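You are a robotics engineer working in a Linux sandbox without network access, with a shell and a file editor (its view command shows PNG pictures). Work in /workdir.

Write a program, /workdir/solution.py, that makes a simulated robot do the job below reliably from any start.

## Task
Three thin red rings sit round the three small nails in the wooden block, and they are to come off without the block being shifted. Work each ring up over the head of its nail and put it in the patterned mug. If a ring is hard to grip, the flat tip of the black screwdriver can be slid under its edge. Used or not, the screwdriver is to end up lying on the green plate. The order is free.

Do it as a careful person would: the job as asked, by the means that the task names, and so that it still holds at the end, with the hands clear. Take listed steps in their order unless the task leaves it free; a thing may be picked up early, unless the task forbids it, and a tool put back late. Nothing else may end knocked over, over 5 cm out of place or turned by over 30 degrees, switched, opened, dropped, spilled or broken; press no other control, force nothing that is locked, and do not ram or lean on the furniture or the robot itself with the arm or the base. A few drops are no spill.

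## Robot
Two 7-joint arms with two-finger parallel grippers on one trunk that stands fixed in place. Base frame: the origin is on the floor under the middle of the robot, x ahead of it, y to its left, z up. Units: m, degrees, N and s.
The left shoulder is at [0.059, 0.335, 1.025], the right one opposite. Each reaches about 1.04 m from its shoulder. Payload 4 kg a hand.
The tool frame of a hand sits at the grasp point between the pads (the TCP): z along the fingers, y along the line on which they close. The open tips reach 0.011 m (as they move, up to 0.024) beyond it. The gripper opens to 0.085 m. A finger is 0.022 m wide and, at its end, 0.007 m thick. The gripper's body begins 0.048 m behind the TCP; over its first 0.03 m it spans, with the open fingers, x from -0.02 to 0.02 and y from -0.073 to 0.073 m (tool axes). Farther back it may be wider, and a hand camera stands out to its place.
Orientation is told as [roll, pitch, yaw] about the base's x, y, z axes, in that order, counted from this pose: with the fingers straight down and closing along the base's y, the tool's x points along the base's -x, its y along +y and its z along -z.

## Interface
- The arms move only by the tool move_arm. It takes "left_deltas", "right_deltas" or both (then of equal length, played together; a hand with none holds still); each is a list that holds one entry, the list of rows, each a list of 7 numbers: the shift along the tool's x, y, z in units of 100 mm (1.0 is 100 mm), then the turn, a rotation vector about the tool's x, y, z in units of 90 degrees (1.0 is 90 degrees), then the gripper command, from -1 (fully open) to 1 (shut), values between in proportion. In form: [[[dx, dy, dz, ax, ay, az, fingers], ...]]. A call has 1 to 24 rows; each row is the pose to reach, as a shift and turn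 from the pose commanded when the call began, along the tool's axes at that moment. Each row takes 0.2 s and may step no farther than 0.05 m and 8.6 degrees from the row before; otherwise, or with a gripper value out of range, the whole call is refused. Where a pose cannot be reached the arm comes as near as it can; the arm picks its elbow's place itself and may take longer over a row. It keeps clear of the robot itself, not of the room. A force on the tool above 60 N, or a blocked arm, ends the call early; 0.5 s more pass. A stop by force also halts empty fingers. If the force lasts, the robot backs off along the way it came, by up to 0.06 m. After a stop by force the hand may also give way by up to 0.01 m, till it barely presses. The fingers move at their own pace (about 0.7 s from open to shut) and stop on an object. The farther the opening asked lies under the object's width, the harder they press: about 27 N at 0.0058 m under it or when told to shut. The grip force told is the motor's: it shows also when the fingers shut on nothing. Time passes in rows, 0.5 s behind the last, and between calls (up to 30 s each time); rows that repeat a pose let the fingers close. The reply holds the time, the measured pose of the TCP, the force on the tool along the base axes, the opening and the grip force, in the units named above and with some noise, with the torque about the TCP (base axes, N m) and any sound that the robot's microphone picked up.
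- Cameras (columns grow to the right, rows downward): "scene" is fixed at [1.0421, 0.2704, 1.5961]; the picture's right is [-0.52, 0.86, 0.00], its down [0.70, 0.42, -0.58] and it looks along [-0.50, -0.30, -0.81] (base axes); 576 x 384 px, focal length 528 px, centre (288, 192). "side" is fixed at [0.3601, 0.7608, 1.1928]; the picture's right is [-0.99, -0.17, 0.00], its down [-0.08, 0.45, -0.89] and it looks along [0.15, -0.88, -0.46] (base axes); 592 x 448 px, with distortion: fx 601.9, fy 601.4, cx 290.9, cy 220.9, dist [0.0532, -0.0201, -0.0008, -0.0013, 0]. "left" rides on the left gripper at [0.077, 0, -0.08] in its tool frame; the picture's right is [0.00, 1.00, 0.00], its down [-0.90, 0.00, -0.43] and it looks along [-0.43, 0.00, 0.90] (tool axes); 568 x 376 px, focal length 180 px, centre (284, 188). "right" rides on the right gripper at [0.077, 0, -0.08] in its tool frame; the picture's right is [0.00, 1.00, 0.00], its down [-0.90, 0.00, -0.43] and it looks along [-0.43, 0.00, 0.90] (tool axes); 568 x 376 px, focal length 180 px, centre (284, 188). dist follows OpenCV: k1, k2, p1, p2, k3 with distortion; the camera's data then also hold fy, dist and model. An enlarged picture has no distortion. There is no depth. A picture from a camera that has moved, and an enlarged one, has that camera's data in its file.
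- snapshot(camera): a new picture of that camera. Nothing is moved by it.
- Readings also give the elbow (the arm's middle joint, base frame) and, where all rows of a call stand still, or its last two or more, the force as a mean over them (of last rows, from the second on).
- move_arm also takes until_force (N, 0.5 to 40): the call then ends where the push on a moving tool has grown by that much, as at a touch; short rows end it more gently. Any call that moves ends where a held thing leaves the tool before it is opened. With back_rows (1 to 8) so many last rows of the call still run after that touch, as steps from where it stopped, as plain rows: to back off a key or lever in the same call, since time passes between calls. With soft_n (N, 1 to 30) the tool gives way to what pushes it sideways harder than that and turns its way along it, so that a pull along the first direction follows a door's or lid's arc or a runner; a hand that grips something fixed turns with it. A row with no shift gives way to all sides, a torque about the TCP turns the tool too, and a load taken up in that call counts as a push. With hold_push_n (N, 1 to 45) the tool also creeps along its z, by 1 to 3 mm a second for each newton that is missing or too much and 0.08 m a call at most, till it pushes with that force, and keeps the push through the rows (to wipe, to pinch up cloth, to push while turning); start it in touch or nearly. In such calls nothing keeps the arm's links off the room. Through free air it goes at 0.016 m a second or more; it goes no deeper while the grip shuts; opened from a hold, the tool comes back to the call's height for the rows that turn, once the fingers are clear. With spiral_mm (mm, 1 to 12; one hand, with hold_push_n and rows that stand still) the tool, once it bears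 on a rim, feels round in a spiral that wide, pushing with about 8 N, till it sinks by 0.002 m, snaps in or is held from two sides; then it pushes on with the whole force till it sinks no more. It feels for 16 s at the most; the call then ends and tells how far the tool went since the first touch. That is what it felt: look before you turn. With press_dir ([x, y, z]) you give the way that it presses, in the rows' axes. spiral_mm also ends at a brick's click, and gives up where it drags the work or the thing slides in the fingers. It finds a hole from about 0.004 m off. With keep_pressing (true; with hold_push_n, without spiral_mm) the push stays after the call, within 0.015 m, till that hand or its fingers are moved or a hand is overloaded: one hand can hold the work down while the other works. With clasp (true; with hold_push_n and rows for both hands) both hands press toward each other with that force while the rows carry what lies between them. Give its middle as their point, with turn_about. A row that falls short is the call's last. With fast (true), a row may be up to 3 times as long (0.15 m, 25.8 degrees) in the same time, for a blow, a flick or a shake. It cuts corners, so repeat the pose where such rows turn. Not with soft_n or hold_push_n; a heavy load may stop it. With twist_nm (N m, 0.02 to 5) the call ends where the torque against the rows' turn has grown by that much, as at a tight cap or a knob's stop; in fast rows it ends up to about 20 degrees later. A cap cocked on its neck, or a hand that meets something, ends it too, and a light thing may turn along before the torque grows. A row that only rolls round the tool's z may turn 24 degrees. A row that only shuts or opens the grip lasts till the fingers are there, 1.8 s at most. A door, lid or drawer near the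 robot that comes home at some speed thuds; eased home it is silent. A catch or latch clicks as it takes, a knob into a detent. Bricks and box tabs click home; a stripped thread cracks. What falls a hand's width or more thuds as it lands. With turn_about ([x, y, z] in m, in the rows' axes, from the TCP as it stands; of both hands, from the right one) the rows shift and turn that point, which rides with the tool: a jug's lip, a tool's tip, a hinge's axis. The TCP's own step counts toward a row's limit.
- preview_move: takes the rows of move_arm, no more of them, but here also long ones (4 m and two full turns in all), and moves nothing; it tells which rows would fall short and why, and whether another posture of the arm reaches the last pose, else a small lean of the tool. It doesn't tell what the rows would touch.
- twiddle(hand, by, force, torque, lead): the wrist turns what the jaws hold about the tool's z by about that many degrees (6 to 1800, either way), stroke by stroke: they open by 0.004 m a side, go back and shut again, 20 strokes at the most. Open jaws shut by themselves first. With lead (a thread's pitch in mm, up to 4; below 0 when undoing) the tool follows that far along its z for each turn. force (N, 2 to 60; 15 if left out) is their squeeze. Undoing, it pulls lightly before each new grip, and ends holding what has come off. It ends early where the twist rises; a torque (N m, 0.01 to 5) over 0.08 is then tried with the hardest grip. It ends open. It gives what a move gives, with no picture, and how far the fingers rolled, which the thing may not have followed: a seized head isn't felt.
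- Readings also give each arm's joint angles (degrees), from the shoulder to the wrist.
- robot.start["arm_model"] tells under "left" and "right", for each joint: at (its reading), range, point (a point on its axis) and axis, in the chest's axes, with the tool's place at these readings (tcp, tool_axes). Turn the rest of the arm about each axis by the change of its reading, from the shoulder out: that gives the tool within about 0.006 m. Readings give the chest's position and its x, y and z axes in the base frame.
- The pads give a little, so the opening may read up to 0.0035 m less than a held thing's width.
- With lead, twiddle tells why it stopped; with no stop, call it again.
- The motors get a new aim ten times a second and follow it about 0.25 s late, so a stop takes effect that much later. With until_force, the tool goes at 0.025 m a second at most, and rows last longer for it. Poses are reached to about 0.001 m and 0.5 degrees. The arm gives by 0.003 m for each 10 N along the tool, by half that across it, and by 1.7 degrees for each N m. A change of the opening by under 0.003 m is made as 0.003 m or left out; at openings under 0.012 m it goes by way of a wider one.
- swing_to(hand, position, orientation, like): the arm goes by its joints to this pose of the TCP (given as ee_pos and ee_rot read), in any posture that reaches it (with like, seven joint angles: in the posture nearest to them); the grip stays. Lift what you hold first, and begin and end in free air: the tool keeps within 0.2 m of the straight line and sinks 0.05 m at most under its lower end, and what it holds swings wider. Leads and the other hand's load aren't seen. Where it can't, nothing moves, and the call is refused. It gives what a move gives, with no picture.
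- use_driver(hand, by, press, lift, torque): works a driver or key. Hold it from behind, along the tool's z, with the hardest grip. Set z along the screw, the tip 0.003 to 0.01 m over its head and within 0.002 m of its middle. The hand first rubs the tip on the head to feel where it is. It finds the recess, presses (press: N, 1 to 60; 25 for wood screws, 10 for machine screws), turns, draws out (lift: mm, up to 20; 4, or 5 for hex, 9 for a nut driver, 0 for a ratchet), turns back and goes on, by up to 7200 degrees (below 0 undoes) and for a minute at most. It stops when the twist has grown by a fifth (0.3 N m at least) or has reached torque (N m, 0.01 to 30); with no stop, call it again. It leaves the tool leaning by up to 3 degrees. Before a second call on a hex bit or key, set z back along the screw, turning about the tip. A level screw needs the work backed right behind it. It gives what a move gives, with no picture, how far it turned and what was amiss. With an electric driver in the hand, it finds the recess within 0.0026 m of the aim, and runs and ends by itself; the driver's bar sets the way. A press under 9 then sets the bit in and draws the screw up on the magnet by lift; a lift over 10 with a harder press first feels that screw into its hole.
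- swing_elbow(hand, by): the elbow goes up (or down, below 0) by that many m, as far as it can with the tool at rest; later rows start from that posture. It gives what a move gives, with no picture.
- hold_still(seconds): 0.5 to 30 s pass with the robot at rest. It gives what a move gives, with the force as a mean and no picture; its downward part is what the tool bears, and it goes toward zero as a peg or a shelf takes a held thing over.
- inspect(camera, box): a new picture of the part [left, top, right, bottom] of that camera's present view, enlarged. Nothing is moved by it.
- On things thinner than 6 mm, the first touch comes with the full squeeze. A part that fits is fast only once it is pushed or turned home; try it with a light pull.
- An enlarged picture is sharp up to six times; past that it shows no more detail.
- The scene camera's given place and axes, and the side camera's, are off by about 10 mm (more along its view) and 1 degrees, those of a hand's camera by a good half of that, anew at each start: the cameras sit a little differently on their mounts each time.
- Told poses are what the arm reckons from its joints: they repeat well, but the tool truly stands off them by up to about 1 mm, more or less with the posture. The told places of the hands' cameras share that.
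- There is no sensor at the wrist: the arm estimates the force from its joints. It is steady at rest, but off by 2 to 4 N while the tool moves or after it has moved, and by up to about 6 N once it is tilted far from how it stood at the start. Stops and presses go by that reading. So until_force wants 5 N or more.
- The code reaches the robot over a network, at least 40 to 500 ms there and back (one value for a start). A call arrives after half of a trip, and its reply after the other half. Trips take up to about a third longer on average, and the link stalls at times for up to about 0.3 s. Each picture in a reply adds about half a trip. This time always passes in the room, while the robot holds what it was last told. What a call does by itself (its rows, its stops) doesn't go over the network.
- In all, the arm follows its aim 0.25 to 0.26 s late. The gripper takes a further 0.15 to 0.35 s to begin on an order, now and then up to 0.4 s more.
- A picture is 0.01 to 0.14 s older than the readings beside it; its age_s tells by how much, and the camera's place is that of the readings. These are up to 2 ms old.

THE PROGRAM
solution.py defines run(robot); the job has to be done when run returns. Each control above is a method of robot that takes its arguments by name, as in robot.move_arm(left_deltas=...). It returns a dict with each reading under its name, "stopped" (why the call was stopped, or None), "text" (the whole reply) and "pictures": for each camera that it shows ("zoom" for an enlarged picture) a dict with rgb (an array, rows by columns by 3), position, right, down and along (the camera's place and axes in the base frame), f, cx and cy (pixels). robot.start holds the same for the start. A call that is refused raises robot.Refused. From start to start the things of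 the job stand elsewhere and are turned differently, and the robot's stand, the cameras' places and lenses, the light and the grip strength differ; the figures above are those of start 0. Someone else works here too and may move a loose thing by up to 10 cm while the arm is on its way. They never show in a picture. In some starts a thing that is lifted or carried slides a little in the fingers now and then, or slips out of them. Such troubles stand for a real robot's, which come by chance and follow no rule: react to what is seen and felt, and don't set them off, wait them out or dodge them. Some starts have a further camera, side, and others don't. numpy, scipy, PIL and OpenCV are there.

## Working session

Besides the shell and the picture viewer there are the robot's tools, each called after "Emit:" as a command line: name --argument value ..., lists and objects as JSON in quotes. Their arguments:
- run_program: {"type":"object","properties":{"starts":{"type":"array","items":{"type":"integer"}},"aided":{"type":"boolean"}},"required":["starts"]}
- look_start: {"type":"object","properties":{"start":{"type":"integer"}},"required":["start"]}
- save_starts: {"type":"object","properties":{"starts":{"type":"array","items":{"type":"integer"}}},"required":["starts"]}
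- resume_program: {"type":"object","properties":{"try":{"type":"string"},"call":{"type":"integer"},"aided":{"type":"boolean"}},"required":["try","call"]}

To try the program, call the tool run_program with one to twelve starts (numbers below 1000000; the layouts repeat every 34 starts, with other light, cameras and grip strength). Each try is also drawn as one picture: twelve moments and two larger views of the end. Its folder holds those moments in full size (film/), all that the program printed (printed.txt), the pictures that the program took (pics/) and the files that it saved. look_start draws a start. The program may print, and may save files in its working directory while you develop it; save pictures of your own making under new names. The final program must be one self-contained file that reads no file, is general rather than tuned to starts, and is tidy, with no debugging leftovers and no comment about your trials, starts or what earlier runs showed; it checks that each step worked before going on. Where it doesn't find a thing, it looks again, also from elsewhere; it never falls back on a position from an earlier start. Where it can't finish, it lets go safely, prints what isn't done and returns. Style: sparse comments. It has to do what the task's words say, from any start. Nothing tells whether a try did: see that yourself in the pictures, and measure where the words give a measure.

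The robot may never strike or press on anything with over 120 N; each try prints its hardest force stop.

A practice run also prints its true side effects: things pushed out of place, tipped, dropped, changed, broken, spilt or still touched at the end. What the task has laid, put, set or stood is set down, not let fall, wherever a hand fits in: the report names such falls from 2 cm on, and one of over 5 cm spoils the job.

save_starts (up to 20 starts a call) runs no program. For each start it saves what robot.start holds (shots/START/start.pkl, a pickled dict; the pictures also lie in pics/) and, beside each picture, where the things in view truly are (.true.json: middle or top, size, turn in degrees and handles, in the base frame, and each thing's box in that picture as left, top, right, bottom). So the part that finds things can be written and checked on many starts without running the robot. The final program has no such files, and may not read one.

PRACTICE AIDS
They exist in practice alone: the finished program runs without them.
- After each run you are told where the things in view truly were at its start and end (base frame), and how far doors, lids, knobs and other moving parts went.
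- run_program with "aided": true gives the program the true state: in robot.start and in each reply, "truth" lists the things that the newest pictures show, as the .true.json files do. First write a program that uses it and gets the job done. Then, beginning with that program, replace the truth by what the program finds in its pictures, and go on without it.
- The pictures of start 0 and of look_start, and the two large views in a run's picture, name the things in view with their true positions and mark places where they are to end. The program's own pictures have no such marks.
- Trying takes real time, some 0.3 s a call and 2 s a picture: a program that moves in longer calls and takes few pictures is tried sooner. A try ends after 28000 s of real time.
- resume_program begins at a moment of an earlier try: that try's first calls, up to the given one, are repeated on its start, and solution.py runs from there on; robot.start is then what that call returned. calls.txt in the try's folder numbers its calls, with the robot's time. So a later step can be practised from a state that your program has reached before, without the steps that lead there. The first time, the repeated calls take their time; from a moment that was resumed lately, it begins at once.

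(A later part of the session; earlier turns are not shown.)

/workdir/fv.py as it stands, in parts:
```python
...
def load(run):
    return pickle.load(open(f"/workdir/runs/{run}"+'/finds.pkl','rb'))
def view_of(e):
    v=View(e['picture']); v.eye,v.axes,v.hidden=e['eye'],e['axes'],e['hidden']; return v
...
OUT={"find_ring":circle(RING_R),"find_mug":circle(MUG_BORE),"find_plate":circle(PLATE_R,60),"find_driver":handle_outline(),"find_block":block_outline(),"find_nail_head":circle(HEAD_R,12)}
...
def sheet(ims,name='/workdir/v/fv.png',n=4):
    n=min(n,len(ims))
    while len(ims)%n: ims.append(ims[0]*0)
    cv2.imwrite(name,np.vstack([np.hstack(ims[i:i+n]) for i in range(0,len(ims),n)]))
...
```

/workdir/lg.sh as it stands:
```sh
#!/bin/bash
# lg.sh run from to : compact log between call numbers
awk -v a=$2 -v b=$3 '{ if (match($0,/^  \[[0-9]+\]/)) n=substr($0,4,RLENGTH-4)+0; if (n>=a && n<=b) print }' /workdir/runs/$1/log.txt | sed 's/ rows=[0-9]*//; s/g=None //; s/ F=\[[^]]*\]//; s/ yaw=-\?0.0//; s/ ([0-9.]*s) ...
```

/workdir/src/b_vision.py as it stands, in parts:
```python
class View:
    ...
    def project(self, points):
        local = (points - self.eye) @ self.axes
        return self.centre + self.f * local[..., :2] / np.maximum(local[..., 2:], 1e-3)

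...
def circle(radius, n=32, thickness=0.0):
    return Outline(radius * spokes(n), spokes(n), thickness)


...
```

Emit:
run_program --starts '[35,37,38,46,51,67]' --aided true

```text
start 35: the program ran to its end; ended at 247 s after 199 calls; force stops 0; side effects: none; picture: runs/012_start35/film.png
truly, at the start (base frame, m): hose washer middle [0.516, 0.064, 0.749], turned -135.0 degrees; mug middle [0.736, 0.08, 0.698], turned 12.0 degrees; hose washer middle [0.573, 0.007, 0.749], turned -135.0 degrees; hose washer middle [0.629, -0.049, 0.749], turned -90.0 degrees; flat screwdriver middle [0.419, -0.028, 0.673], turned -27.0 degrees; plate middle [0.806, -0.229, 0.669], turned 143.0 degrees; first nail middle [0.516, 0.064, 0.761], slid to 0.0 (shut 0.0, open 0.022); third nail middle [0.629, -0.049, 0.761], slid to 0.0 (shut 0.0, open 0.022); second nail middle [0.573, 0.007, 0.761], slid to 0.0 (shut 0.0, open 0.022); blocking with nails middle [0.573, 0.007, 0.702], turned -135.0 degrees; kettle lid middle [0.834, 0.345, 0.873], turned to -0.0 degrees (shut 0.0, open 82.0); kettle switch middle [0.724, 0.339, 0.696], turned to 0.0 degrees (shut 0.0, open 14.0)
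truly, at the end (base frame, m): hose washer middle [0.713, 0.074, 0.673], turned 149.0 degrees; mug middle [0.736, 0.08, 0.698], turned 13.0 degrees; hose washer middle [0.722, 0.079, 0.669], turned -126.0 degrees; hose washer middle [0.721, 0.077, 0.666], turned -124.0 degrees; flat screwdriver middle [0.819, -0.229, 0.687], turned 0.0 degrees; plate middle [0.807, -0.229, 0.669], turned 144.0 degrees; first nail middle [0.516, 0.064, 0.761], slid to 0.0 (shut 0.0, open 0.022); takeout box middle [0.29, 0.658, 0.76], turned -45.0 degrees
truly, parts that move: first nail slides from 0 (shut) to 22 (open) mm: 0 at the start, 0 to 0 on the way, 0 at the end; third nail slides from 0 (shut) to 22 (open) mm: 0 at the start, 0 to 0 on the way, 0 at the end; second nail slides from 0 (shut) to 22 (open) mm: 0 at the start, 0 to 0 on the way, 0 at the end; kettle lid turns from 0 (shut) to 82 (open) degrees: -0 at the start, -0 to -0 on the way, -0 at the end; kettle switch turns from 0 (shut) to 14 (open) degrees: 0 at the start, 0 to 0 on the way, 0 at the end; microwave time dial turns from 0 (shut) to 330 (open) degrees: -0 at the start, -0 to -0 on the way, -0 at the end
[67] Setback: the fingers found no surface under the ring.
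[165] Setback: the ring caught on the nail's head.

start 37: the program ran to its end; ended at 180 s after 133 calls; force stops 0; side effects: none; picture: runs/012_start37/film.png
truly, at the start (base frame, m): hose washer middle [0.481, 0.099, 0.749], turned -135.0 degrees; mug middle [0.741, 0.104, 0.698], turned 116.0 degrees; hose washer middle [0.537, 0.043, 0.749], turned -135.0 degrees; hose washer middle [0.594, -0.014, 0.749], turned -90.0 degrees; flat screwdriver middle [0.491, -0.058, 0.673], turned -46.0 degrees; plate middle [0.751, -0.188, 0.669], turned -134.0 degrees; first nail middle [0.481, 0.099, 0.761], slid to 0.0 (shut 0.0, open 0.022); second nail middle [0.537, 0.043, 0.761], slid to 0.0 (shut 0.0, open 0.022); third nail middle [0.594, -0.014, 0.761], slid to 0.0 (shut 0.0, open 0.022); blocking with nails middle [0.537, 0.043, 0.702], turned -135.0 degrees; kettle lid middle [0.799, 0.381, 0.873], turned to -0.0 degrees (shut 0.0, open 82.0); kettle switch middle [0.689, 0.375, 0.696], turned to 0.0 degrees (shut 0.0, open 14.0); kettle middle [0.786, 0.356, 0.772], turned -115.0 degrees
truly, at the end (base frame, m): hose washer middle [0.761, 0.09, 0.671], turned -87.0 degrees; mug middle [0.741, 0.104, 0.698], turned 116.0 degrees; hose washer middle [0.747, 0.089, 0.669], turned -122.0 degrees; hose washer middle [0.749, 0.09, 0.666], turned -117.0 degrees; flat screwdriver middle [0.758, -0.199, 0.687], turned -45.0 degrees; plate middle [0.751, -0.188, 0.669], turned -134.0 degrees; first nail middle [0.481, 0.099, 0.761], slid to 0.0 (shut 0.0, open 0.022); second nail middle [0.537, 0.043, 0.761], slid to -0.0 (shut 0.0, open 0.022); kettle lid middle [0.798, 0.381, 0.873], turned to -0.0 degrees (shut 0.0, open 82.0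)
truly, parts that move: first nail slides from 0 (shut) to 22 (open) mm: 0 at the start, 0 to 0 on the way, 0 at the end; second nail slides from 0 (shut) to 22 (open) mm: 0 at the start, 0 to 0 on the way, -0 at the end; third nail slides from 0 (shut) to 22 (open) mm: 0 at the start, 0 to 0 on the way, -0 at the end; kettle lid turns from 0 (shut) to 82 (open) degrees: -0 at the start, -0 to -0 on the way, -0 at the end; kettle switch turns from 0 (shut) to 14 (open) degrees: 0 at the start, 0 to 0 on the way, 0 at the end; microwave time dial turns from 0 (shut) to 330 (open) degrees: -0 at the start, -0 to -0 on the way, -0 at the end

start 38: the program ran to its end; ended at 187 s after 127 calls; force stops 0; side effects: none; picture: runs/012_start38/film.png
truly, at the start (base frame, m): hose washer middle [0.36, -0.27, 0.749], turned 180.0 degrees; mug middle [0.715, -0.492, 0.698], turned -20.0 degrees; hose washer middle [0.36, -0.35, 0.749], turned 180.0 degrees; hose washer middle [0.36, -0.43, 0.749], turned -135.0 degrees; flat screwdriver middle [0.241, -0.368, 0.673], turned -102.0 degrees; plate middle [0.367, -0.672, 0.669], turned -84.0 degrees; kettle cord middle [0.638, -0.689, 0.787]; kettle plug middle [0.56, -0.801, 1.16], turned 180.0 degrees; third nail middle [0.36, -0.43, 0.761], slid to 0.0 (shut 0.0, open 0.022); second nail middle [0.36, -0.35, 0.761], slid to 0.0 (shut 0.0, open 0.022); first nail middle [0.36, -0.27, 0.761], slid to 0.0 (shut 0.0, open 0.022); plywood board middle [0.58, -0.45, 0.649], turned 180.0 degrees; blocking with nails middle [0.36, -0.35, 0.702], turned 180.0 degrees; kettle lid middle [0.784, -0.296, 0.873], turned to -0.0 degrees (shut 0.0, open 82.0)
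truly, at the end (base frame, m): hose washer middle [0.7, -0.486, 0.672], turned 150.0 degrees; mug middle [0.715, -0.492, 0.698], turned -19.0 degrees; hose washer middle [0.699, -0.484, 0.668], turned 179.0 degrees; hose washer middle [0.712, -0.492, 0.666], turned 116.0 degrees; flat screwdriver middle [0.357, -0.664, 0.687], turned 150.0 degrees; plate middle [0.366, -0.672, 0.669], turned -84.0 degrees; second nail middle [0.36, -0.35, 0.761], slid to 0.0 (shut 0.0, open 0.022); first nail middle [0.36, -0.27, 0.761], slid to 0.0 (shut 0.0, open 0.022); third nail middle [0.36, -0.43, 0.761], slid to -0.0 (shut 0.0, open 0.022); blocking with nails middle [0.36, -0.35, 0.702], turned 180.0 degrees; soda cup middle [0.58, 0.525, 0.815], turned 180.0 degrees; takeout box middle [0.62, 0.31, 0.76], turned -90.0 degrees; kettle lid middle [0.784, -0.296, 0.873], turned to -0.0 degrees (shut 0.0, open 82.0)
truly, parts that move: third nail slides from 0 (shut) to 22 (open) mm: 0 at the start, 0 to 0 on the way, -0 at the end; second nail slides from 0 (shut) to 22 (open) mm: 0 at the start, 0 to 0 on the way, 0 at the end; first nail slides from 0 (shut) to 22 (open) mm: 0 at the start, 0 to 0 on the way, 0 at the end; kettle lid turns from 0 (shut) to 82 (open) degrees: -0 at the start, -0 to -0 on the way, -0 at the end; kettle switch turns from 0 (shut) to 14 (open) degrees: 0 at the start, 0 to 0 on the way, 0 at the end
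[42] Setback: the right arm fell short.

start 46: the program ran to its end; ended at 319 s after 334 calls; force stops 0; side effects: none; picture: runs/012_start46/film.png
truly, at the start (base frame, m): hose washer middle [0.516, 0.134, 0.749], turned -135.0 degrees; mug middle [0.64, 0.202, 0.698], turned 99.0 degrees; hose washer middle [0.573, 0.078, 0.749], turned -135.0 degrees; hose washer middle [0.629, 0.021, 0.749], turned -90.0 degrees; flat screwdriver middle [0.501, 0.033, 0.673], turned 134.0 degrees; plate middle [0.799, -0.106, 0.669], turned -135.0 degrees; first nail middle [0.516, 0.134, 0.761], slid to 0.0 (shut 0.0, open 0.022); second nail middle [0.573, 0.078, 0.761], slid to 0.0 (shut 0.0, open 0.022); third nail middle [0.629, 0.021, 0.761], slid to 0.0 (shut 0.0, open 0.022); blocking with nails middle [0.573, 0.078, 0.702], turned -135.0 degrees; kettle lid middle [0.834, 0.416, 0.873], turned to -0.0 degrees (shut 0.0, open 82.0); kettle switch middle [0.724, 0.41, 0.696], turned to 0.0 degrees (shut 0.0, open 14.0); kettle middle [0.822, 0.391, 0.772], turned -115.0 degrees; plywood board middle [0.799, 0.163, 0.649], turned -135.0 degrees; kettle base middle [0.835, 0.419, 0.669], turned -115.0 degrees
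truly, at the end (base frame, m): hose washer middle [0.641, 0.187, 0.666], turned -143.0 degrees; mug middle [0.64, 0.202, 0.698], turned 99.0 degrees; hose washer middle [0.575, 0.077, 0.765], turned -112.0 degrees; hose washer middle [0.643, 0.188, 0.669], turned -87.0 degrees; flat screwdriver middle [0.503, -0.002, 0.673], turned 135.0 degrees; plate middle [0.799, -0.106, 0.669], turned -135.0 degrees; first nail middle [0.517, 0.134, 0.761], slid to 0.0 (shut 0.0, open 0.022); second nail middle [0.574, 0.077, 0.761], slid to 0.0 (shut 0.0, open 0.022)
truly, parts that move: first nail slides from 0 (shut) to 22 (open) mm: 0 at the start, 0 to 0 on the way, 0 at the end; second nail slides from 0 (shut) to 22 (open) mm: 0 at the start, 0 to 0 on the way, 0 at the end; third nail slides from 0 (shut) to 22 (open) mm: 0 at the start, 0 to 0 on the way, -0 at the end; kettle lid turns from 0 (shut) to 82 (open) degrees: -0 at the start, -0 to -0 on the way, -0 at the end; kettle switch turns from 0 (shut) to 14 (open) degrees: 0 at the start, 0 to 0 on the way, 0 at the end; microwave time dial turns from 0 (shut) to 330 (open) degrees: -0 at the start, -0 to -0 on the way, -0 at the end
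[32] Setback: the handle is not between the fingers.
[51] Setback: the right arm stopped: stopped in row 5 (right hand): the held thing left the tool; the commanded pose is now the measured one.
[71] Setback: the right arm stopped: stopped in row 7 (right hand): the held thing left the tool; the commanded pose is now the measured one.
[92] Setback: the right arm stopped: stopped in row 1 (right hand): the held thing left the tool; the commanded pose is now the measured one.
[123] Setback: the ring caught on the nail's head.
[170] Setback: the left arm stopped: stopped in row 8 (left hand): the held thing left the tool; the commanded pose is now the measured one.
[235] Setback: no further ring was found.
[266] Setback: no further ring was found.
[300] Setback: no further ring was found.
[331] Setback: no further ring was found.

start 51: the program ran to its end; ended at 182 s after 133 calls; force stops 0; side effects: none; picture: runs/012_start51/film.png
truly, at the start (base frame, m): hose washer middle [0.445, 0.134, 0.749], turned -135.0 degrees; mug middle [0.581, 0.25, 0.698], turned 9.0 degrees; hose washer middle [0.502, 0.078, 0.749], turned -135.0 degrees; hose washer middle [0.559, 0.021, 0.749], turned -90.0 degrees; flat screwdriver middle [0.593, -0.203, 0.673], turned 136.0 degrees; plate middle [0.734, -0.068, 0.669], turned -131.0 degrees; third nail middle [0.559, 0.021, 0.761], slid to 0.0 (shut 0.0, open 0.022); first nail middle [0.445, 0.134, 0.761], slid to 0.0 (shut 0.0, open 0.022); second nail middle [0.502, 0.078, 0.761], slid to 0.0 (shut 0.0, open 0.022); blocking with nails middle [0.502, 0.078, 0.702], turned -135.0 degrees; kettle lid middle [0.763, 0.416, 0.873], turned to -0.0 degrees (shut 0.0, open 82.0); kettle switch middle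 [0.653, 0.41, 0.696], turned to 0.0 degrees (shut 0.0, open 14.0); kettle middle [0.751, 0.391, 0.772], turned -115.0 degrees
truly, at the end (base frame, m): hose washer middle [0.563, 0.248, 0.666], turned -138.0 degrees; mug middle [0.581, 0.25, 0.698], turned 9.0 degrees; hose washer middle [0.565, 0.248, 0.669], turned -124.0 degrees; hose washer middle [0.565, 0.249, 0.673], turned -67.0 degrees; flat screwdriver middle [0.739, -0.056, 0.687], turned 74.0 degrees; plate middle [0.733, -0.067, 0.669], turned -132.0 degrees; first nail middle [0.445, 0.134, 0.761], slid to -0.0 (shut 0.0, open 0.022); second nail middle [0.502, 0.078, 0.761], slid to -0.0 (shut 0.0, open 0.022); kettle lid middle [0.763, 0.416, 0.873], turned to -0.0 degrees (shut 0.0, open 82.0); blocking with nails middle [0.502, 0.078, 0.702], turned -135.0 degrees; kettle switch middle [0.653, 0.41, 0.696], turned to 0.0 degrees (shut 0.0, open 14.0)
truly, parts that move: third nail slides from 0 (shut) to 22 (open) mm: 0 at the start, 0 to 0 on the way, -0 at the end; first nail slides from 0 (shut) to 22 (open) mm: 0 at the start, 0 to 0 on the way, -0 at the end; second nail slides from 0 (shut) to 22 (open) mm: 0 at the start, 0 to 0 on the way, -0 at the end; kettle lid turns from 0 (shut) to 82 (open) degrees: -0 at the start, -0 to -0 on the way, -0 at the end; kettle switch turns from 0 (shut) to 14 (open) degrees: 0 at the start, 0 to 0 on the way, 0 at the end; microwave time dial turns from 0 (shut) to 330 (open) degrees: -0 at the start, -0 to -0 on the way, -0 at the end

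start 67: the program ran to its end; ended at 178 s after 134 calls; force stops 0; side effects: none; picture: runs/012_start67/film.png
truly, at the start (base frame, m): hose washer middle [0.445, 0.134, 0.749], turned -135.0 degrees; mug middle [0.677, 0.128, 0.698], turned 14.0 degrees; hose washer middle [0.502, 0.078, 0.749], turned -135.0 degrees; hose washer middle [0.559, 0.021, 0.749], turned -90.0 degrees; flat screwdriver middle [0.46, -0.003, 0.673], turned 131.0 degrees; plate middle [0.716, -0.17, 0.669], turned -12.0 degrees; first nail middle [0.445, 0.134, 0.761], slid to 0.0 (shut 0.0, open 0.022); kettle lid middle [0.763, 0.416, 0.873], turned to -0.0 degrees (shut 0.0, open 82.0); second nail middle [0.502, 0.078, 0.761], slid to 0.0 (shut 0.0, open 0.022); third nail middle [0.559, 0.021, 0.761], slid to 0.0 (shut 0.0, open 0.022); blocking with nails middle [0.502, 0.078, 0.702], turned -135.0 degrees; kettle middle [0.751, 0.391, 0.772], turned -115.0 degrees; kettle switch middle [0.653, 0.41, 0.696], turned to 0.0 degrees (shut 0.0, open 14.0); plywood board middle [0.728, 0.163, 0.649], turned -135.0 degrees; kettle base middle [0.764, 0.42, 0.669], turned -115.0 degrees
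truly, at the end (base frame, m): hose washer middle [0.662, 0.124, 0.672], turned -125.0 degrees; mug middle [0.676, 0.127, 0.698], turned 15.0 degrees; hose washer middle [0.669, 0.137, 0.668], turned -81.0 degrees; hose washer middle [0.66, 0.125, 0.666], turned -148.0 degrees; flat screwdriver middle [0.725, -0.16, 0.687], turned 45.0 degrees; plate middle [0.717, -0.17, 0.669], turned -11.0 degrees; first nail middle [0.445, 0.134, 0.761], slid to 0.0 (shut 0.0, open 0.022); second nail middle [0.502, 0.078, 0.761], slid to -0.0 (shut 0.0, open 0.022); kettle lid middle [0.763, 0.416, 0.873], turned to -0.0 degrees (shut 0.0, open 82.0); blocking with nails middle [0.502, 0.078, 0.702], turned -135.0 degrees; kettle switch middle [0.653, 0.41, 0.696], turned to 0.0 degrees (shut 0.0, open 14.0)
truly, parts that move: first nail slides from 0 (shut) to 22 (open) mm: 0 at the start, 0 to 0 on the way, 0 at the end; kettle lid turns from 0 (shut) to 82 (open) degrees: -0 at the start, -0 to -0 on the way, -0 at the end; second nail slides from 0 (shut) to 22 (open) mm: 0 at the start, 0 to 0 on the way, -0 at the end; third nail slides from 0 (shut) to 22 (open) mm: 0 at the start, 0 to 0 on the way, 0 at the end; kettle switch turns from 0 (shut) to 14 (open) degrees: 0 at the start, 0 to 0 on the way, 0 at the end
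```

```bash
cd /workdir; grep -h mount runs/012_*/log.txt | awk 'NR%2==0' | cut -c1-170; ./lg.sh 012_start46 17 180 150 | grep -v "find_block\|find_plate\|vantage"
```

```text
  mount 12 [  0.9   2.6 -11.3] [-0.34  0.14  0.25] rings [[0.6305, -0.0492, 0.7493], [0.5737, 0.007, 0.7493], [0.517, 0.0634, 0.7493]] miss 0.21
  mount 12 [  0.1  -0.5 -12.6] [-0.7   0.33  0.05] rings [[0.6295, -0.0492, 0.7548], [0.573, 0.0071, 0.7548], [0.5163, 0.0637, 0.7548]] miss 0.28
  mount 12 [-2.6 -1.3 -9.8] [-0.09  0.09  0.03] rings [[0.5944, -0.0133, 0.7485], [0.5378, 0.0431, 0.7485], [0.4812, 0.0998, 0.7485]] miss 0.17
  mount 12 [ 0.9  1.6 -5.1] [0.29 0.44 0.38] rings [[0.594, -0.0141, 0.7498], [0.5377, 0.0427, 0.7498], [0.4816, 0.0996, 0.7498]] miss 0.2
  mount 12 [-3.9  5.2  2.7] [ 0.1  -0.04  0.05] rings [[0.3609, -0.4307, 0.7484], [0.3605, -0.3507, 0.7484], [0.3604, -0.2706, 0.7484]] miss 0.19
  mount 12 [ 0.4 -1.4  5.2] [-0.02  0.1  -0.09] rings [[0.5167, 0.1336, 0.7491], [0.5732, 0.077, 0.7491], [0.6296, 0.0203, 0.7491]] miss 0.17
  mount 12 [ 0.4 -8.5 10.2] [ 0.01  0.1  -0.14] rings [[0.6301, 0.0214, 0.75], [0.5735, 0.0778, 0.75], [0.5167, 0.1343, 0.75]] miss 0.17
  mount 12 [ 1.8 -4.9 -3.7] [-0.29 -0.25  0.16] rings [[0.5594, 0.0219, 0.7493], [0.5022, 0.0779, 0.7493], [0.4451, 0.134, 0.7493]] miss 0.35
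  mount 12 [ 7.3 -2.2 11.4] [-0.5   0.56  0.1 ] rings [[0.5571, 0.0208, 0.7491], [0.5009, 0.0777, 0.7491], [0.4447, 0.1349, 0.7491]] miss 0.27
  mount 12 [-5.5 -0.7 -6.2] [-0.92 -0.18  0.05] rings [[0.5579, 0.0207, 0.7489], [0.5013, 0.0771, 0.7489], [0.4446, 0.1338, 0.7489]] miss 0.23
  mount 12 [ 8.7 -3.1 -2.1] [-0.24  0.11 -0.1 ] rings [[0.5589, 0.0213, 0.749], [0.5021, 0.0776, 0.749], [0.4453, 0.134, 0.749]] miss 0.12
  [19] t=17.4 r p=[0.5036, -0.0172, 0.9272] r=[-0.6, 0.2, 179.6] w=0.0851 f=0.0 j7=-32.5
  [20] find_driver s=0.02 -> [ 0.5422 -0.0104  0.6741] yaw=133.1 gr=-0.7 sup=0.69 ERR [-0.4 -0.3]
pick_driver []
  [22] t=20.1 r p=[0.5039, -0.0163, 0.9268] r=[-0.4, 0.1, 179.7] w=0.046 f=0.1 j7=-32.6
  driver_plan: [ 0.5363 -0.0163  0.6939] stance [134.  17.  17.]
  [24] t=22.9 r p=[0.4943, -0.0572, 0.826] r=[-23.7, 0.1, 133.8] w=0.0464 f=0.0 j7=-47.5
  [26] find_driver s=0.02 -> [ 0.5421 -0.0085  0.6741] yaw=135.1 gr=-0.6 sup=0.66 ERR [-0.6  1.7]
  driver_plan: [ 0.5363 -0.0163  0.6939] stance [134.  17.  17.]
  [28] t=25.3 r p=[0.4944, -0.0576, 0.8247] r=[-24.1, 0.0, 134.5] w=0.0464 f=0.0 j7=-46.3
  [29] t=30.5 r g=8 p=[0.5272, -0.0245, 0.7235] r=[-24.1, 0.0, 134.0] w=0.046 f=0.2 j7=-45.0
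  [30] t=32.1 r g=8 p=[0.5336, -0.0192, 0.7009] r=[-24.2, 0.0, 134.0] w=0.0464 f=0.1 j7=-44.8
  [31] t=33.7 r g=6 p=[0.5369, -0.0163, 0.6937] r=[-23.7, 0.2, 134.0] w=0.0464 f=0.1 j7=-44.9
  [32] t=35.5 r p=[0.5368, -0.0165, 0.6936] r=[-23.7, 0.2, 134.0] w=0.0 f=19.3 j7=-44.9
Setback: the handle is not between the fingers.
recover []
  [33] t=36.7 r p=[0.5368, -0.0165, 0.6936] r=[-23.7, 0.2, 134.0] w=0.0 f=18.2 j7=-44.9
  [34] t=38.9 r p=[0.4949, -0.0562, 0.8252] r=[-23.7, 0.1, 134.0] w=0.0 f=18.0 j7=-46.3
locate ['screwdriver']
  [36] t=41.1 r p=[0.5088, 0.0181, 0.9284] r=[-0.1, 0.2, 139.7] w=0.0 f=18.7 j7=-73.6
  [37] find_driver s=0.02 -> None
  [38] find_driver s=0.13 -> [0.4957 0.0259 0.6741] yaw=146.5 gr=-1.1 sup=0.72 ERR [-1.6  0.6]
pick_driver []
  [40] t=45.2 r p=[0.5086, 0.0184, 0.9287] r=[-0.2, 0.0, 139.7] w=0.046 f=0.0 j7=-73.4
  driver_plan: [0.4934 0.0193 0.6929] stance [147.  11.  18.]
  [42] t=47.2 r p=[0.4659, -0.0232, 0.8263] r=[-20.9, 0.0, 147.3] w=0.046 f=0.1 j7=-34.1
  [44] find_driver s=0.02 -> None
  driver_plan: [0.4934 0.0193 0.6929] stance [147.  11.  18.]
  [46] t=49.5 r p=[0.4652, -0.024, 0.824] r=[-20.9, -0.1, 146.7] w=0.046 f=0.1 j7=-34.3
  [47] t=54.7 r g=8 p=[0.4889, 0.0117, 0.7189] r=[-20.9, -0.1, 147.2] w=0.046 f=0.1 j7=-30.6
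  [48] t=56.1 r g=8 p=[0.4908, 0.0162, 0.7003] r=[-20.9, -0.1, 147.2] w=0.046 f=0.1 j7=-30.2
  [49] t=57.7 r g=6 p=[0.4937, 0.0197, 0.6925] r=[-21.3, 0.3, 146.8] w=0.046 f=0.0 j7=-30.3
  [50] t=59.3 r p=[0.4937, 0.0197, 0.6927] r=[-21.3, 0.4, 146.8] w=0.0333 f=22.6 j7=-30.3
  [51] t=61.0 r p=[0.4862, 0.0075, 0.7295] r=[-21.4, 0.3, 146.7] w=0.0 f=17.8 j7=-30.8 STOP  5 : the held thing left the tool
Setback: the right arm stopped:  5 : the held thing left the tool; the commanded pose is now the measured one.
recover []
  [52] t=62.3 r p=[0.4862, 0.0075, 0.7295] r=[-21.3, 0.3, 146.8] w=0.0 f=18.4 j7=-30.8
  [53] t=64.1 r p=[0.4646, -0.0229, 0.8253] r=[-21.4, 0.4, 146.8] w=0.0 f=18.0 j7=-34.0
locate ['screwdriver']
  [55] t=66.0 r p=[0.4484, 0.028, 0.9289] r=[0.1, 0.2, 159.7] w=0.0 f=17.7 j7=-59.2
  [56] find_driver s=0.02 -> [0.4919 0.0109 0.6741] yaw=143.4 gr=-0.6 sup=0.66 ERR [-0.7 -0.8]
pick_driver []
  [58] t=69.1 r p=[0.4486, 0.0279, 0.9288] r=[0.1, 0.1, 159.7] w=0.046 f=0.0 j7=-59.1
  driver_plan: [0.4906 0.0091 0.6894] stance [144.   7.  10.]
  [60] t=70.8 r p=[0.4734, -0.0135, 0.8243] r=[-11.9, -0.2, 144.1] w=0.046 f=0.1 j7=-58.5
  [62] find_driver s=0.02 -> [0.4912 0.0119 0.6741] yaw=145.4 gr=-0.8 sup=0.62 ERR [-1.4  0.1]
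  driver_plan: [0.4906 0.0091 0.6894] stance [144.   7.  10.]
  [64] t=73.2 r p=[0.4743, -0.0139, 0.8258] r=[-12.0, -0.1, 144.1] w=0.046 f=0.1 j7=-58.4
  [65] t=78.3 r g=8 p=[0.4875, 0.0049, 0.7162] r=[-12.0, -0.1, 144.1] w=0.046 f=0.0 j7=-56.0
  [66] t=79.8 r g=8 p=[0.4897, 0.0067, 0.6974] r=[-12.0, -0.1, 144.1] w=0.046 f=0.0 j7=-55.6
  [67] t=81.3 r g=6 p=[0.4902, 0.0093, 0.6878] r=[-12.1, 0.4, 144.1] w=0.046 f=0.2 j7=-55.8
  [68] t=82.9 r p=[0.4903, 0.0098, 0.6878] r=[-12.0, 0.4, 144.1] w=0.0319 f=22.5 j7=-55.9
  [69] t=84.7 r p=[0.4856, 0.0029, 0.7271] r=[-12.1, 0.5, 144.1] w=0.0319 f=22.7 j7=-56.3
lay_driver []
  plate_plan: [ 0.7732 -0.1458  0.7151] stance [60.  8. -5.]
  [71] t=87.3 r p=[0.5696, -0.0825, 0.7409] r=[-12.0, 0.2, 143.7] w=0.0 f=18.6 j7=-45.9 STOP  7 : the held thing left the tool
Setback: the right arm stopped:  7 : the held thing left the tool; the commanded pose is now the measured one.
recover []
  [72] t=88.5 r p=[0.5696, -0.0825, 0.7409] r=[-12.0, 0.2, 143.7] w=0.0 f=18.9 j7=-45.9
  [73] t=90.1 r p=[0.5584, -0.0973, 0.8252] r=[-12.1, 0.2, 143.7] w=0.0 f=18.4 j7=-46.9
locate ['screwdriver']
  [75] t=91.7 r p=[0.5302, -0.0649, 0.9286] r=[-0.1, 0.4, 160.0] w=0.0 f=18.6 j7=-46.9
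  [76] find_driver s=0.02 -> None
  [77] find_driver s=0.13 -> [ 0.5412 -0.0372  0.6741] yaw=139.9 gr=-0.8 sup=0.76 ERR [-1.   1.2]
pick_driver []
  [79] t=95.8 r p=[0.53, -0.0648, 0.9285] r=[0.0, 0.2, 160.0] w=0.046 f=0.0 j7=-46.9
  driver_plan: [ 0.5408 -0.04    0.688 ] stance [139.   6.   7.]
  [81] t=97.6 r p=[0.5262, -0.0563, 0.8251] r=[-8.8, -0.2, 139.2] w=0.046 f=0.0 j7=-59.6
  [83] find_driver s=0.02 -> [ 0.541  -0.0376  0.6741] yaw=140.1 gr=-0.8 sup=0.62 ERR [-1.2  0.8]
  driver_plan: [ 0.5408 -0.04    0.688 ] stance [139.   6.   7.]
  [85] t=100.0 r p=[0.5266, -0.0559, 0.825] r=[-8.8, -0.2, 139.1] w=0.046 f=0.1 j7=-59.6
  [86] t=105.2 r g=8 p=[0.5383, -0.0435, 0.7152] r=[-9.3, 0.2, 138.6] w=0.046 f=0.1 j7=-58.0
  [87] t=106.6 r g=8 p=[0.5406, -0.0408, 0.6965] r=[-9.0, 0.0, 139.0] w=0.046 f=0.1 j7=-57.5
  [88] t=108.2 r g=6 p=[0.5408, -0.0402, 0.6862] r=[-8.9, -0.1, 139.0] w=0.046 f=0.0 j7=-57.4
  [89] t=109.8 r p=[0.5408, -0.0402, 0.6864] r=[-8.9, 0.0, 139.0] w=0.034 f=23.1 j7=-57.4
  [90] t=111.4 r p=[0.5365, -0.0444, 0.7264] r=[-9.0, 0.0, 139.0] w=0.0344 f=0.1 j7=-57.8
lay_driver []
  plate_plan: [ 0.7731 -0.1466  0.7136] stance [60.  9. -5.]
  [92] t=112.6 r p=[0.537, -0.0445, 0.7298] r=[-9.0, 0.0, 139.0] w=0.0 f=18.8 j7=-57.8 STOP  1 : the held thing left the tool
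Setback: the right arm stopped:  1 : the held thing left the tool; the commanded pose is now the measured one.
recover []
  [93] t=113.8 r p=[0.5369, -0.0446, 0.7294] r=[-8.9, -0.1, 139.0] w=0.0 f=18.2 j7=-57.8
  [94] t=115.4 r p=[0.5273, -0.0556, 0.8263] r=[-9.0, 0.0, 139.0] w=0.0 f=18.5 j7=-59.3
set_down []
  rest_plan: [ 0.3896 -0.3353  1.0433] stance [-160.    0.    0.]
  [96] t=119.0 r p=[0.3904, -0.335, 1.0429] r=[0.1, 0.1, -159.9] w=0.0 f=18.7 j7=21.4
calibrate []
  [98] t=121.9 l p=[0.6156, 0.0926, 0.9264] r=[0.3, 0.0, 20.0] w=0.0851 f=0.1 j7=121.7
  [101] t=123.5 l p=[0.6183, 0.1077, 0.8737] r=[-7.7, 2.8, 19.7] w=0.0851 f=0.0 j7=125.4
  [104] t=126.5 l p=[0.5527, 0.1399, 0.8733] r=[-17.2, 5.2, 79.4] w=0.0851 f=0.0 j7=65.4
  [107] t=130.1 l p=[0.5177, 0.061, 0.8726] r=[-18.1, 1.9, 159.6] w=0.0851 f=0.0 j7=-21.8
  mount 12 [ 0.4 -8.5 10.3] [ 0.01  0.1  -0.14] rings [[0.6301, 0.0214, 0.7499], [0.5735, 0.0778, 0.7499], [0.5167, 0.1343, 0.7499]] miss 0.17
  mount 12 [ 0.4 -8.5 10.2] [ 0.01  0.1  -0.14] rings [[0.6301, 0.0214, 0.75], [0.5735, 0.0778, 0.75], [0.5167, 0.1343, 0.75]] miss 0.17
pick_ring []
  [109] t=132.6 l p=[0.5176, 0.0608, 0.8725] r=[-18.1, 1.9, 159.4] w=0.0365 f=0.2 j7=-21.7
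  ring_plan: [0.5735 0.0778 0.7794] stance [170.   0.   0.]
  [111] t=134.1 l p=[0.5732, 0.0777, 0.8259] r=[0.0, 0.1, 170.1] w=0.0365 f=0.0 j7=-11.8
  [112] find_ring s=0.015 -> [0.5739 0.0788 0.75  ] gr=-0.2 sup=0.88 ERR [0.9 0.8]
  ring_plan: [0.5739 0.0788 0.7794] stance [170.   0.   0.]
  [114] t=135.4 l p=[0.5742, 0.0795, 0.8148] r=[0.0, 0.2, 170.3] w=0.0365 f=0.1 j7=-11.7
  [115] t=137.6 l g=8 p=[0.5735, 0.0785, 0.7789] r=[0.2, -0.4, 169.9] w=0.0365 f=0.1 j7=-10.9
  [116] t=139.6 l g=5 p=[0.5733, 0.0783, 0.7701] r=[0.0, -0.1, 169.9] w=0.0365 f=0.0 j7=-11.1 STOP  7 : touch
  [117] t=140.4 l p=[0.5731, 0.0784, 0.7709] r=[0.1, -0.2, 169.9] w=0.0365 f=0.0 j7=-11.1
  [118] t=142.2 l p=[0.5732, 0.0783, 0.7712] r=[0.1, -0.1, 169.9] w=0.0253 f=10.6 j7=-11.1
  [119] find_ring s=0.005 -> [0.5733 0.0798 0.75  ] gr=-0.2 sup=0.62 ERR [0.3 0.8]
  [119] find_nail_head s=0.007 -> [0.5758 0.0785 0.7727]
  [120] t=144.0 l p=[0.5765, 0.0777, 0.7779] r=[0.1, -0.2, 169.9] w=0.0253 f=9.8 j7=-11.1
  [121] t=146.5 l g=6 p=[0.5749, 0.0768, 0.7966] r=[-0.1, -0.4, 169.9] w=0.0249 f=10.3 j7=-11.5 STOP  9 : touch
  [122] t=148.1 l g=6 p=[0.5749, 0.0776, 0.7871] r=[0.1, 0.0, 169.9] w=0.0249 f=9.7 j7=-11.3 STOP  5 : touch
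  [123] t=149.5 l p=[0.5749, 0.0776, 0.7871] r=[0.1, 0.0, 169.9] w=0.0359 f=0.2 j7=-11.3
Setback: the ring caught on the nail's head.
recover []
  [124] t=150.7 l p=[0.5749, 0.0776, 0.7871] r=[0.1, 0.0, 169.9] w=0.0359 f=0.1 j7=-11.3
  [125] t=151.7 l p=[0.5743, 0.0779, 0.8268] r=[0.1, 0.1, 169.9] w=0.0359 f=0.1 j7=-11.6
search_rings []
  [127] t=154.0 l p=[0.5326, 0.0917, 0.9279] r=[0.0, 0.0, 160.1] w=0.0359 f=0.1 j7=-4.6
  [129] find_mug s=0.02 -> [0.6429 0.1875 0.7402] gr=-0.5 sup=0.79 ERR [0.4 1.3]
  [131] find_ring s=0.015 -> [0.5178 0.1343 0.75  ] gr=-0.2 sup=0.88 ERR [-0.2  0.3]
  [132] find_ring s=0.015 -> None
  [133] find_ring s=0.015 -> [0.6314 0.0214 0.75  ] gr=-0.3 sup=1.00 ERR [0.4 0.4]
pick_ring []
  [134] t=157.3 l p=[0.5323, 0.0934, 0.9291] r=[0.0, 0.0, 160.1] w=0.0359 f=0.1 j7=-4.5
  ring_plan: [0.5178 0.1343 0.7794] stance [160.   0.   0.]
  [136] t=158.9 l p=[0.5181, 0.1344, 0.8262] r=[0.1, 0.0, 160.1] w=0.0359 f=0.1 j7=-0.5
  [137] find_ring s=0.015 -> [0.5189 0.1339 0.75  ] gr=-0.2 sup=0.88 ERR [ 0.9 -0.1]
  ring_plan: [0.5189 0.1339 0.7794] stance [160.   0.   0.]
  [139] t=160.1 l p=[0.5186, 0.1337, 0.8141] r=[0.0, 0.0, 159.6] w=0.0359 f=0.1 j7=-0.2
  [140] t=162.1 l g=8 p=[0.5185, 0.1338, 0.7788] r=[0.0, -0.1, 160.1] w=0.0359 f=0.1 j7=-0.4
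  [141] t=164.2 l g=5 p=[0.5195, 0.1336, 0.7701] r=[0.0, 0.0, 160.1] w=0.0359 f=0.2 j7=-0.4 STOP  7 : touch
  [142] t=164.9 l p=[0.5193, 0.1337, 0.7709] r=[0.0, 0.0, 160.1] w=0.0359 f=0.1 j7=-0.4
  [143] t=166.5 l p=[0.5194, 0.1338, 0.771] r=[0.0, 0.0, 160.1] w=0.0243 f=11.9 j7=-0.4
  [144] find_ring s=0.005 -> [0.5179 0.1357 0.75  ] gr=0.1 sup=0.60 ERR [0.9 0.7]
  [144] find_nail_head s=0.007 -> [0.5205 0.1338 0.7727]
  [145] t=168.3 l p=[0.5217, 0.1324, 0.7781] r=[0.0, 0.0, 160.1] w=0.0243 f=11.1 j7=-0.5
  [146] t=170.7 l g=6 p=[0.5225, 0.132, 0.8054] r=[0.0, 0.0, 160.1] w=0.0243 f=11.4 j7=-0.7
drop_ring []
  [147] t=171.8 l p=[0.5214, 0.1316, 0.8258] r=[0.0, 0.0, 160.1] w=0.0243 f=10.9 j7=-0.9
  mug_plan: [0.6425 0.1862 0.7782] stance [150.   0.   0.]
  [149] t=174.5 l p=[0.6209, 0.1989, 0.8265] r=[0.0, 0.0, 149.9] w=0.0243 f=11.0 j7=17.2
  [150] find_mug s=0.02 -> [0.6444 0.1879 0.7402] gr=-0.5 sup=0.58 ERR [1.9 1.7]
  mug_plan: [0.6425 0.1862 0.7782] stance [150.   0.   0.]
  [152] t=177.2 l p=[0.6433, 0.186, 0.7782] r=[-0.1, 0.1, 149.9] w=0.0243 f=11.4 j7=16.4
  [153] t=180.8 l g=5 p=[0.6427, 0.1865, 0.7349] r=[-0.1, 0.1, 149.9] w=0.0243 f=11.7 j7=16.4
  [154] t=182.2 l p=[0.6426, 0.1865, 0.735] r=[-0.1, 0.1, 150.4] w=0.0289 f=0.1 j7=15.9
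  [155] t=183.8 l p=[0.6426, 0.1865, 0.735] r=[-0.1, 0.1, 150.4] w=0.0199 f=0.1 j7=15.9
  [156] t=185.6 l p=[0.6423, 0.1859, 0.7786] r=[-0.1, 0.0, 150.0] w=0.0199 f=0.0 j7=16.2
  [157] t=186.8 l p=[0.6419, 0.1862, 0.8256] r=[-0.1, 0.0, 150.0] w=0.0199 f=0.0 j7=16.2
pick_ring []
  [158] t=188.4 l p=[0.642, 0.1861, 0.826] r=[-0.1, 0.0, 150.0] w=0.0359 f=0.0 j7=16.2
  ring_plan: [0.6314 0.0214 0.7794] stance [140.   0.   0.]
  [160] t=191.0 l p=[0.6316, 0.0223, 0.8275] r=[0.0, 0.1, 139.9] w=0.0359 f=0.0 j7=11.0
  [161] find_ring s=0.015 -> [0.6323 0.021  0.75  ] gr=-0.2 sup=0.85 ERR [ 1.3 -0. ]
  ring_plan: [0.6323 0.021  0.7794] stance [140.   0.   0.]
  [163] t=193.0 l p=[0.6318, 0.0202, 0.8136] r=[0.1, 0.0, 140.0] w=0.0359 f=0.1 j7=10.8
  [164] t=195.0 l g=8 p=[0.6319, 0.0206, 0.7795] r=[0.1, -0.1, 140.0] w=0.0359 f=0.1 j7=10.9
  [165] t=197.1 l g=5 p=[0.6333, 0.021, 0.7702] r=[0.0, -0.1, 140.0] w=0.0359 f=0.0 j7=10.9 STOP  7 : touch
  [166] t=197.9 l p=[0.6323, 0.0216, 0.7711] r=[0.1, -0.1, 140.0] w=0.0359 f=0.0 j7=10.9
  [167] t=199.5 l p=[0.6329, 0.021, 0.7711] r=[0.1, -0.1, 140.0] w=0.0253 f=11.2 j7=10.9
  [168] find_ring s=0.005 -> [0.6325 0.0237 0.75  ] gr=0.0 sup=0.62 ERR [1.5 0.7]
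  [168] find_nail_head s=0.007 -> [0.6337 0.0199 0.7727]
  [169] t=201.4 l p=[0.6335, 0.017, 0.778] r=[0.1, 0.0, 140.0] w=0.0253 f=11.3 j7=10.6
  [170] t=203.5 l g=6 p=[0.6351, 0.0175, 0.8] r=[0.1, 0.1, 140.0] w=0.0199 f=0.1 j7=10.7 STOP  8 : the held thing left the tool
Setback: the left arm stopped:  8 : the held thing left the tool; the commanded pose is now the measured one.
recover []
  [171] t=204.7 l p=[0.6351, 0.0171, 0.8001] r=[0.1, 0.0, 140.0] w=0.0199 f=0.0 j7=10.7
  [172] t=205.7 l p=[0.6344, 0.0174, 0.8261] r=[0.1, 0.0, 140.0] w=0.0199 f=0.1 j7=10.7
search_rings []
  [174] t=207.5 l p=[0.5999, 0.0464, 0.9295] r=[0.1, 0.1, 140.0] w=0.0199 f=0.0 j7=11.4
  [176] find_mug s=0.02 -> [0.6431 0.1873 0.7402] gr=-0.4 sup=0.85 ERR [0.6 1.1]
  [178] find_ring s=0.015 -> None
  [179] find_ring s=0.015 -> [0.6329 0.019  0.75  ] gr=-0.3 sup=1.00 ERR [0.9 1. ]
pick_ring []
  [180] t=210.3 l p=[0.6, 0.0464, 0.929] r=[0.1, 0.0, 140.0] w=0.0359 f=0.0 j7=11.4
  ring_plan: [0.6329 0.019  0.7794] stance [140.   0.   0.]
```

```bash
cd /workdir && cat > hv.py <<'E'
# hv.py run n... : head/ring overlays enlarged
from fv import *
ims=[]
for a in sys.argv[1:]:
    if not a.isdigit(): L=load(a); run=a; continue
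    es=[e for e in L if e['n']==int(a)]
    e=es[0]; v=view_of(e); im=np.ascontiguousarray(e['picture']['rgb'][:,:,::-1]); im=np.clip(255*(im/255.)**0.7,0,255).astype(np.uint8)
    for e in es:
        if e['out'] is None: continue
        p=np.array(e['out']) if e['name']=='find_nail_head' else e['out'][0]
        for u in v.project(OUT[e['name']].points+p): cv2.circle(im,tuple(int(round(a)) for a in u),1,(0,255,0),-1)
    s=min(480/im.shape[1],380/im.shape[0]); im=cv2.resize(im,None,fx=s,fy=s); c=np.zeros((380,480,3),np.uint8); c[:im.shape[0],:im.shape[1]]=im[:380,:480]
    cv2.putText(c,f"{run} {a}",(3,14),0,0.5,(0,255,255),1); ims.append(c)
sheet(ims,n=3)
E
./lg.sh 012_start35 43 72 150 | grep -v "find_block\|find_plate"; ./lg.sh 012_start35 155 168 150; python hv.py 012_start46 119 144 168 132 012_start35 161 012_start37 70
```

```text
  [43] t=59.2 r p=[0.714, -0.2287, 0.9292] r=[0.0, 0.2, 179.7] w=0.046 f=0.1 j7=-11.5
  [44] find_driver s=0.02 -> None
  rest_plan: [ 0.3881 -0.3348  1.0435] stance [-180.    0.    0.]
  [47] t=63.4 r p=[0.3888, -0.336, 1.0433] r=[0.2, 0.1, -179.7] w=0.046 f=0.1 j7=0.3
calibrate []
  vantage: [0.616  0.0225 0.9285] stance [20.  0.  0.]
  [49] t=67.5 l p=[0.617, 0.023, 0.9279] r=[0.0, -0.1, 20.0] w=0.0852 f=0.1 j7=118.7
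  vantage: [0.6341 0.0382 0.853 ] stance [20. -8. -8.]
  [52] t=70.1 l p=[0.6327, 0.0368, 0.852] r=[-4.8, 10.5, 19.3] w=0.0852 f=0.1 j7=126.4
  vantage: [0.5511 0.0671 0.853 ] stance [80. 16. -8.]
  [55] t=73.6 l p=[0.5509, 0.0679, 0.8533] r=[-17.1, 5.1, 79.3] w=0.0852 f=0.0 j7=55.7
  vantage: [0.5176 0.0062 0.853 ] stance [160.   8.   8.]
  [58] t=77.4 l p=[0.5186, 0.0054, 0.8531] r=[-10.4, 4.9, 160.0] w=0.0852 f=0.0 j7=-20.8
  mount 12 [  0.1  -0.5 -12.5] [-0.7   0.32  0.05] rings [[0.6295, -0.0492, 0.7548], [0.573, 0.0071, 0.7548], [0.5163, 0.0637, 0.7548]] miss 0.26
  mount 12 [  0.1  -0.5 -12.6] [-0.7   0.33  0.05] rings [[0.6295, -0.0492, 0.7548], [0.573, 0.0071, 0.7548], [0.5163, 0.0637, 0.7548]] miss 0.28
pick_ring []
  [60] t=80.3 l p=[0.5184, 0.0055, 0.853] r=[-10.4, 4.9, 159.8] w=0.036 f=0.0 j7=-20.7
  ring_plan: [ 0.6295 -0.0492  0.7842] stance [170.   0.   0.]
  [62] t=82.1 l p=[0.6298, -0.0495, 0.8304] r=[0.0, -0.3, 169.9] w=0.036 f=0.2 j7=-20.2
  [63] find_ring s=0.015 -> [ 0.6306 -0.0483  0.7548] gr=-0.2 sup=0.88 ERR [1.6 0.7]
  ring_plan: [ 0.6306 -0.0483  0.7842] stance [170.   0.   0.]
  [65] t=83.7 l p=[0.6302, -0.048, 0.819] r=[0.0, -0.2, 169.9] w=0.036 f=0.0 j7=-20.0
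  [66] t=85.8 l g=8 p=[0.63, -0.0481, 0.7841] r=[-0.2, 0.3, 170.2] w=0.036 f=0.2 j7=-20.2
  [67] t=88.3 l g=5 p=[0.6319, -0.0488, 0.7697] r=[0.2, 0.1, 170.2] w=0.0364 f=0.2 j7=-20.0
Setback: the fingers found no surface under the ring.
recover []
  [68] t=89.6 l p=[0.6314, -0.0483, 0.7695] r=[0.0, 0.0, 170.2] w=0.0364 f=1.0 j7=-20.1
  [69] t=91.0 l p=[0.6313, -0.0477, 0.8281] r=[0.2, 0.0, 170.2] w=0.036 f=0.1 j7=-20.3
search_rings []
  vantage: [ 0.589  -0.0323  0.9341] stance [160.   0.   0.]
  [71] t=93.5 l p=[0.5883, -0.0326, 0.9328] r=[-0.2, 0.1, 159.7] w=0.036 f=0.1 j7=-11.6
  [156] t=186.7 l p=[0.5171, 0.0648, 0.8194] r=[-0.1, 0.2, 179.9] w=0.0364 f=0.0 j7=-25.0
  [157] t=189.0 l g=8 p=[0.5169, 0.0649, 0.7839] r=[-0.1, 0.2, 180.0] w=0.0364 f=0.1 j7=-24.6
  [158] t=191.7 l g=5 p=[0.5173, 0.0649, 0.77] r=[0.1, -0.2, 179.9] w=0.0364 f=0.0 j7=-24.2 STOP  9 : touch
  [159] t=192.6 l p=[0.5171, 0.065, 0.771] r=[0.2, -0.2, 180.0] w=0.0364 f=0.0 j7=-24.1
  [160] t=194.4 l p=[0.5172, 0.0648, 0.7711] r=[0.2, -0.2, 180.0] w=0.0248 f=15.0 j7=-24.1
  [161] find_ring s=0.005 -> [0.5172 0.0668 0.7548] gr=-0.1 sup=0.55 ERR [0.2 1.8]
  [161] find_nail_head s=0.007 -> [0.5194 0.0658 0.7776]
  [162] t=196.4 l p=[0.5191, 0.0637, 0.7784] r=[0.2, -0.2, 180.0] w=0.0248 f=13.9 j7=-24.3
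  [163] t=198.4 l g=6 p=[0.5193, 0.0643, 0.7885] r=[0.2, -0.2, 180.0] w=0.0248 f=14.3 j7=-24.3 STOP  6 : touch
  [164] t=200.3 l g=6 p=[0.5174, 0.0642, 0.7725] r=[0.2, -0.2, 179.9] w=0.0248 f=14.7 j7=-24.2
  [165] t=202.0 l p=[0.5176, 0.0643, 0.7725] r=[0.2, -0.2, 180.0] w=0.0356 f=0.1 j7=-24.2
Setback: the ring caught on the nail's head.
recover []
  [166] t=203.3 l p=[0.5176, 0.0643, 0.7725] r=[0.2, -0.2, 180.0] w=0.0356 f=0.1 j7=-24.2
  [167] t=204.6 l p=[0.5174, 0.0644, 0.8316] r=[0.2, -0.2, 180.0] w=0.0356 f=0.1 j7=-25.0
search_rings []
  vantage: [0.4724 0.0644 0.9341] stance [-180.    0.    0.]
```

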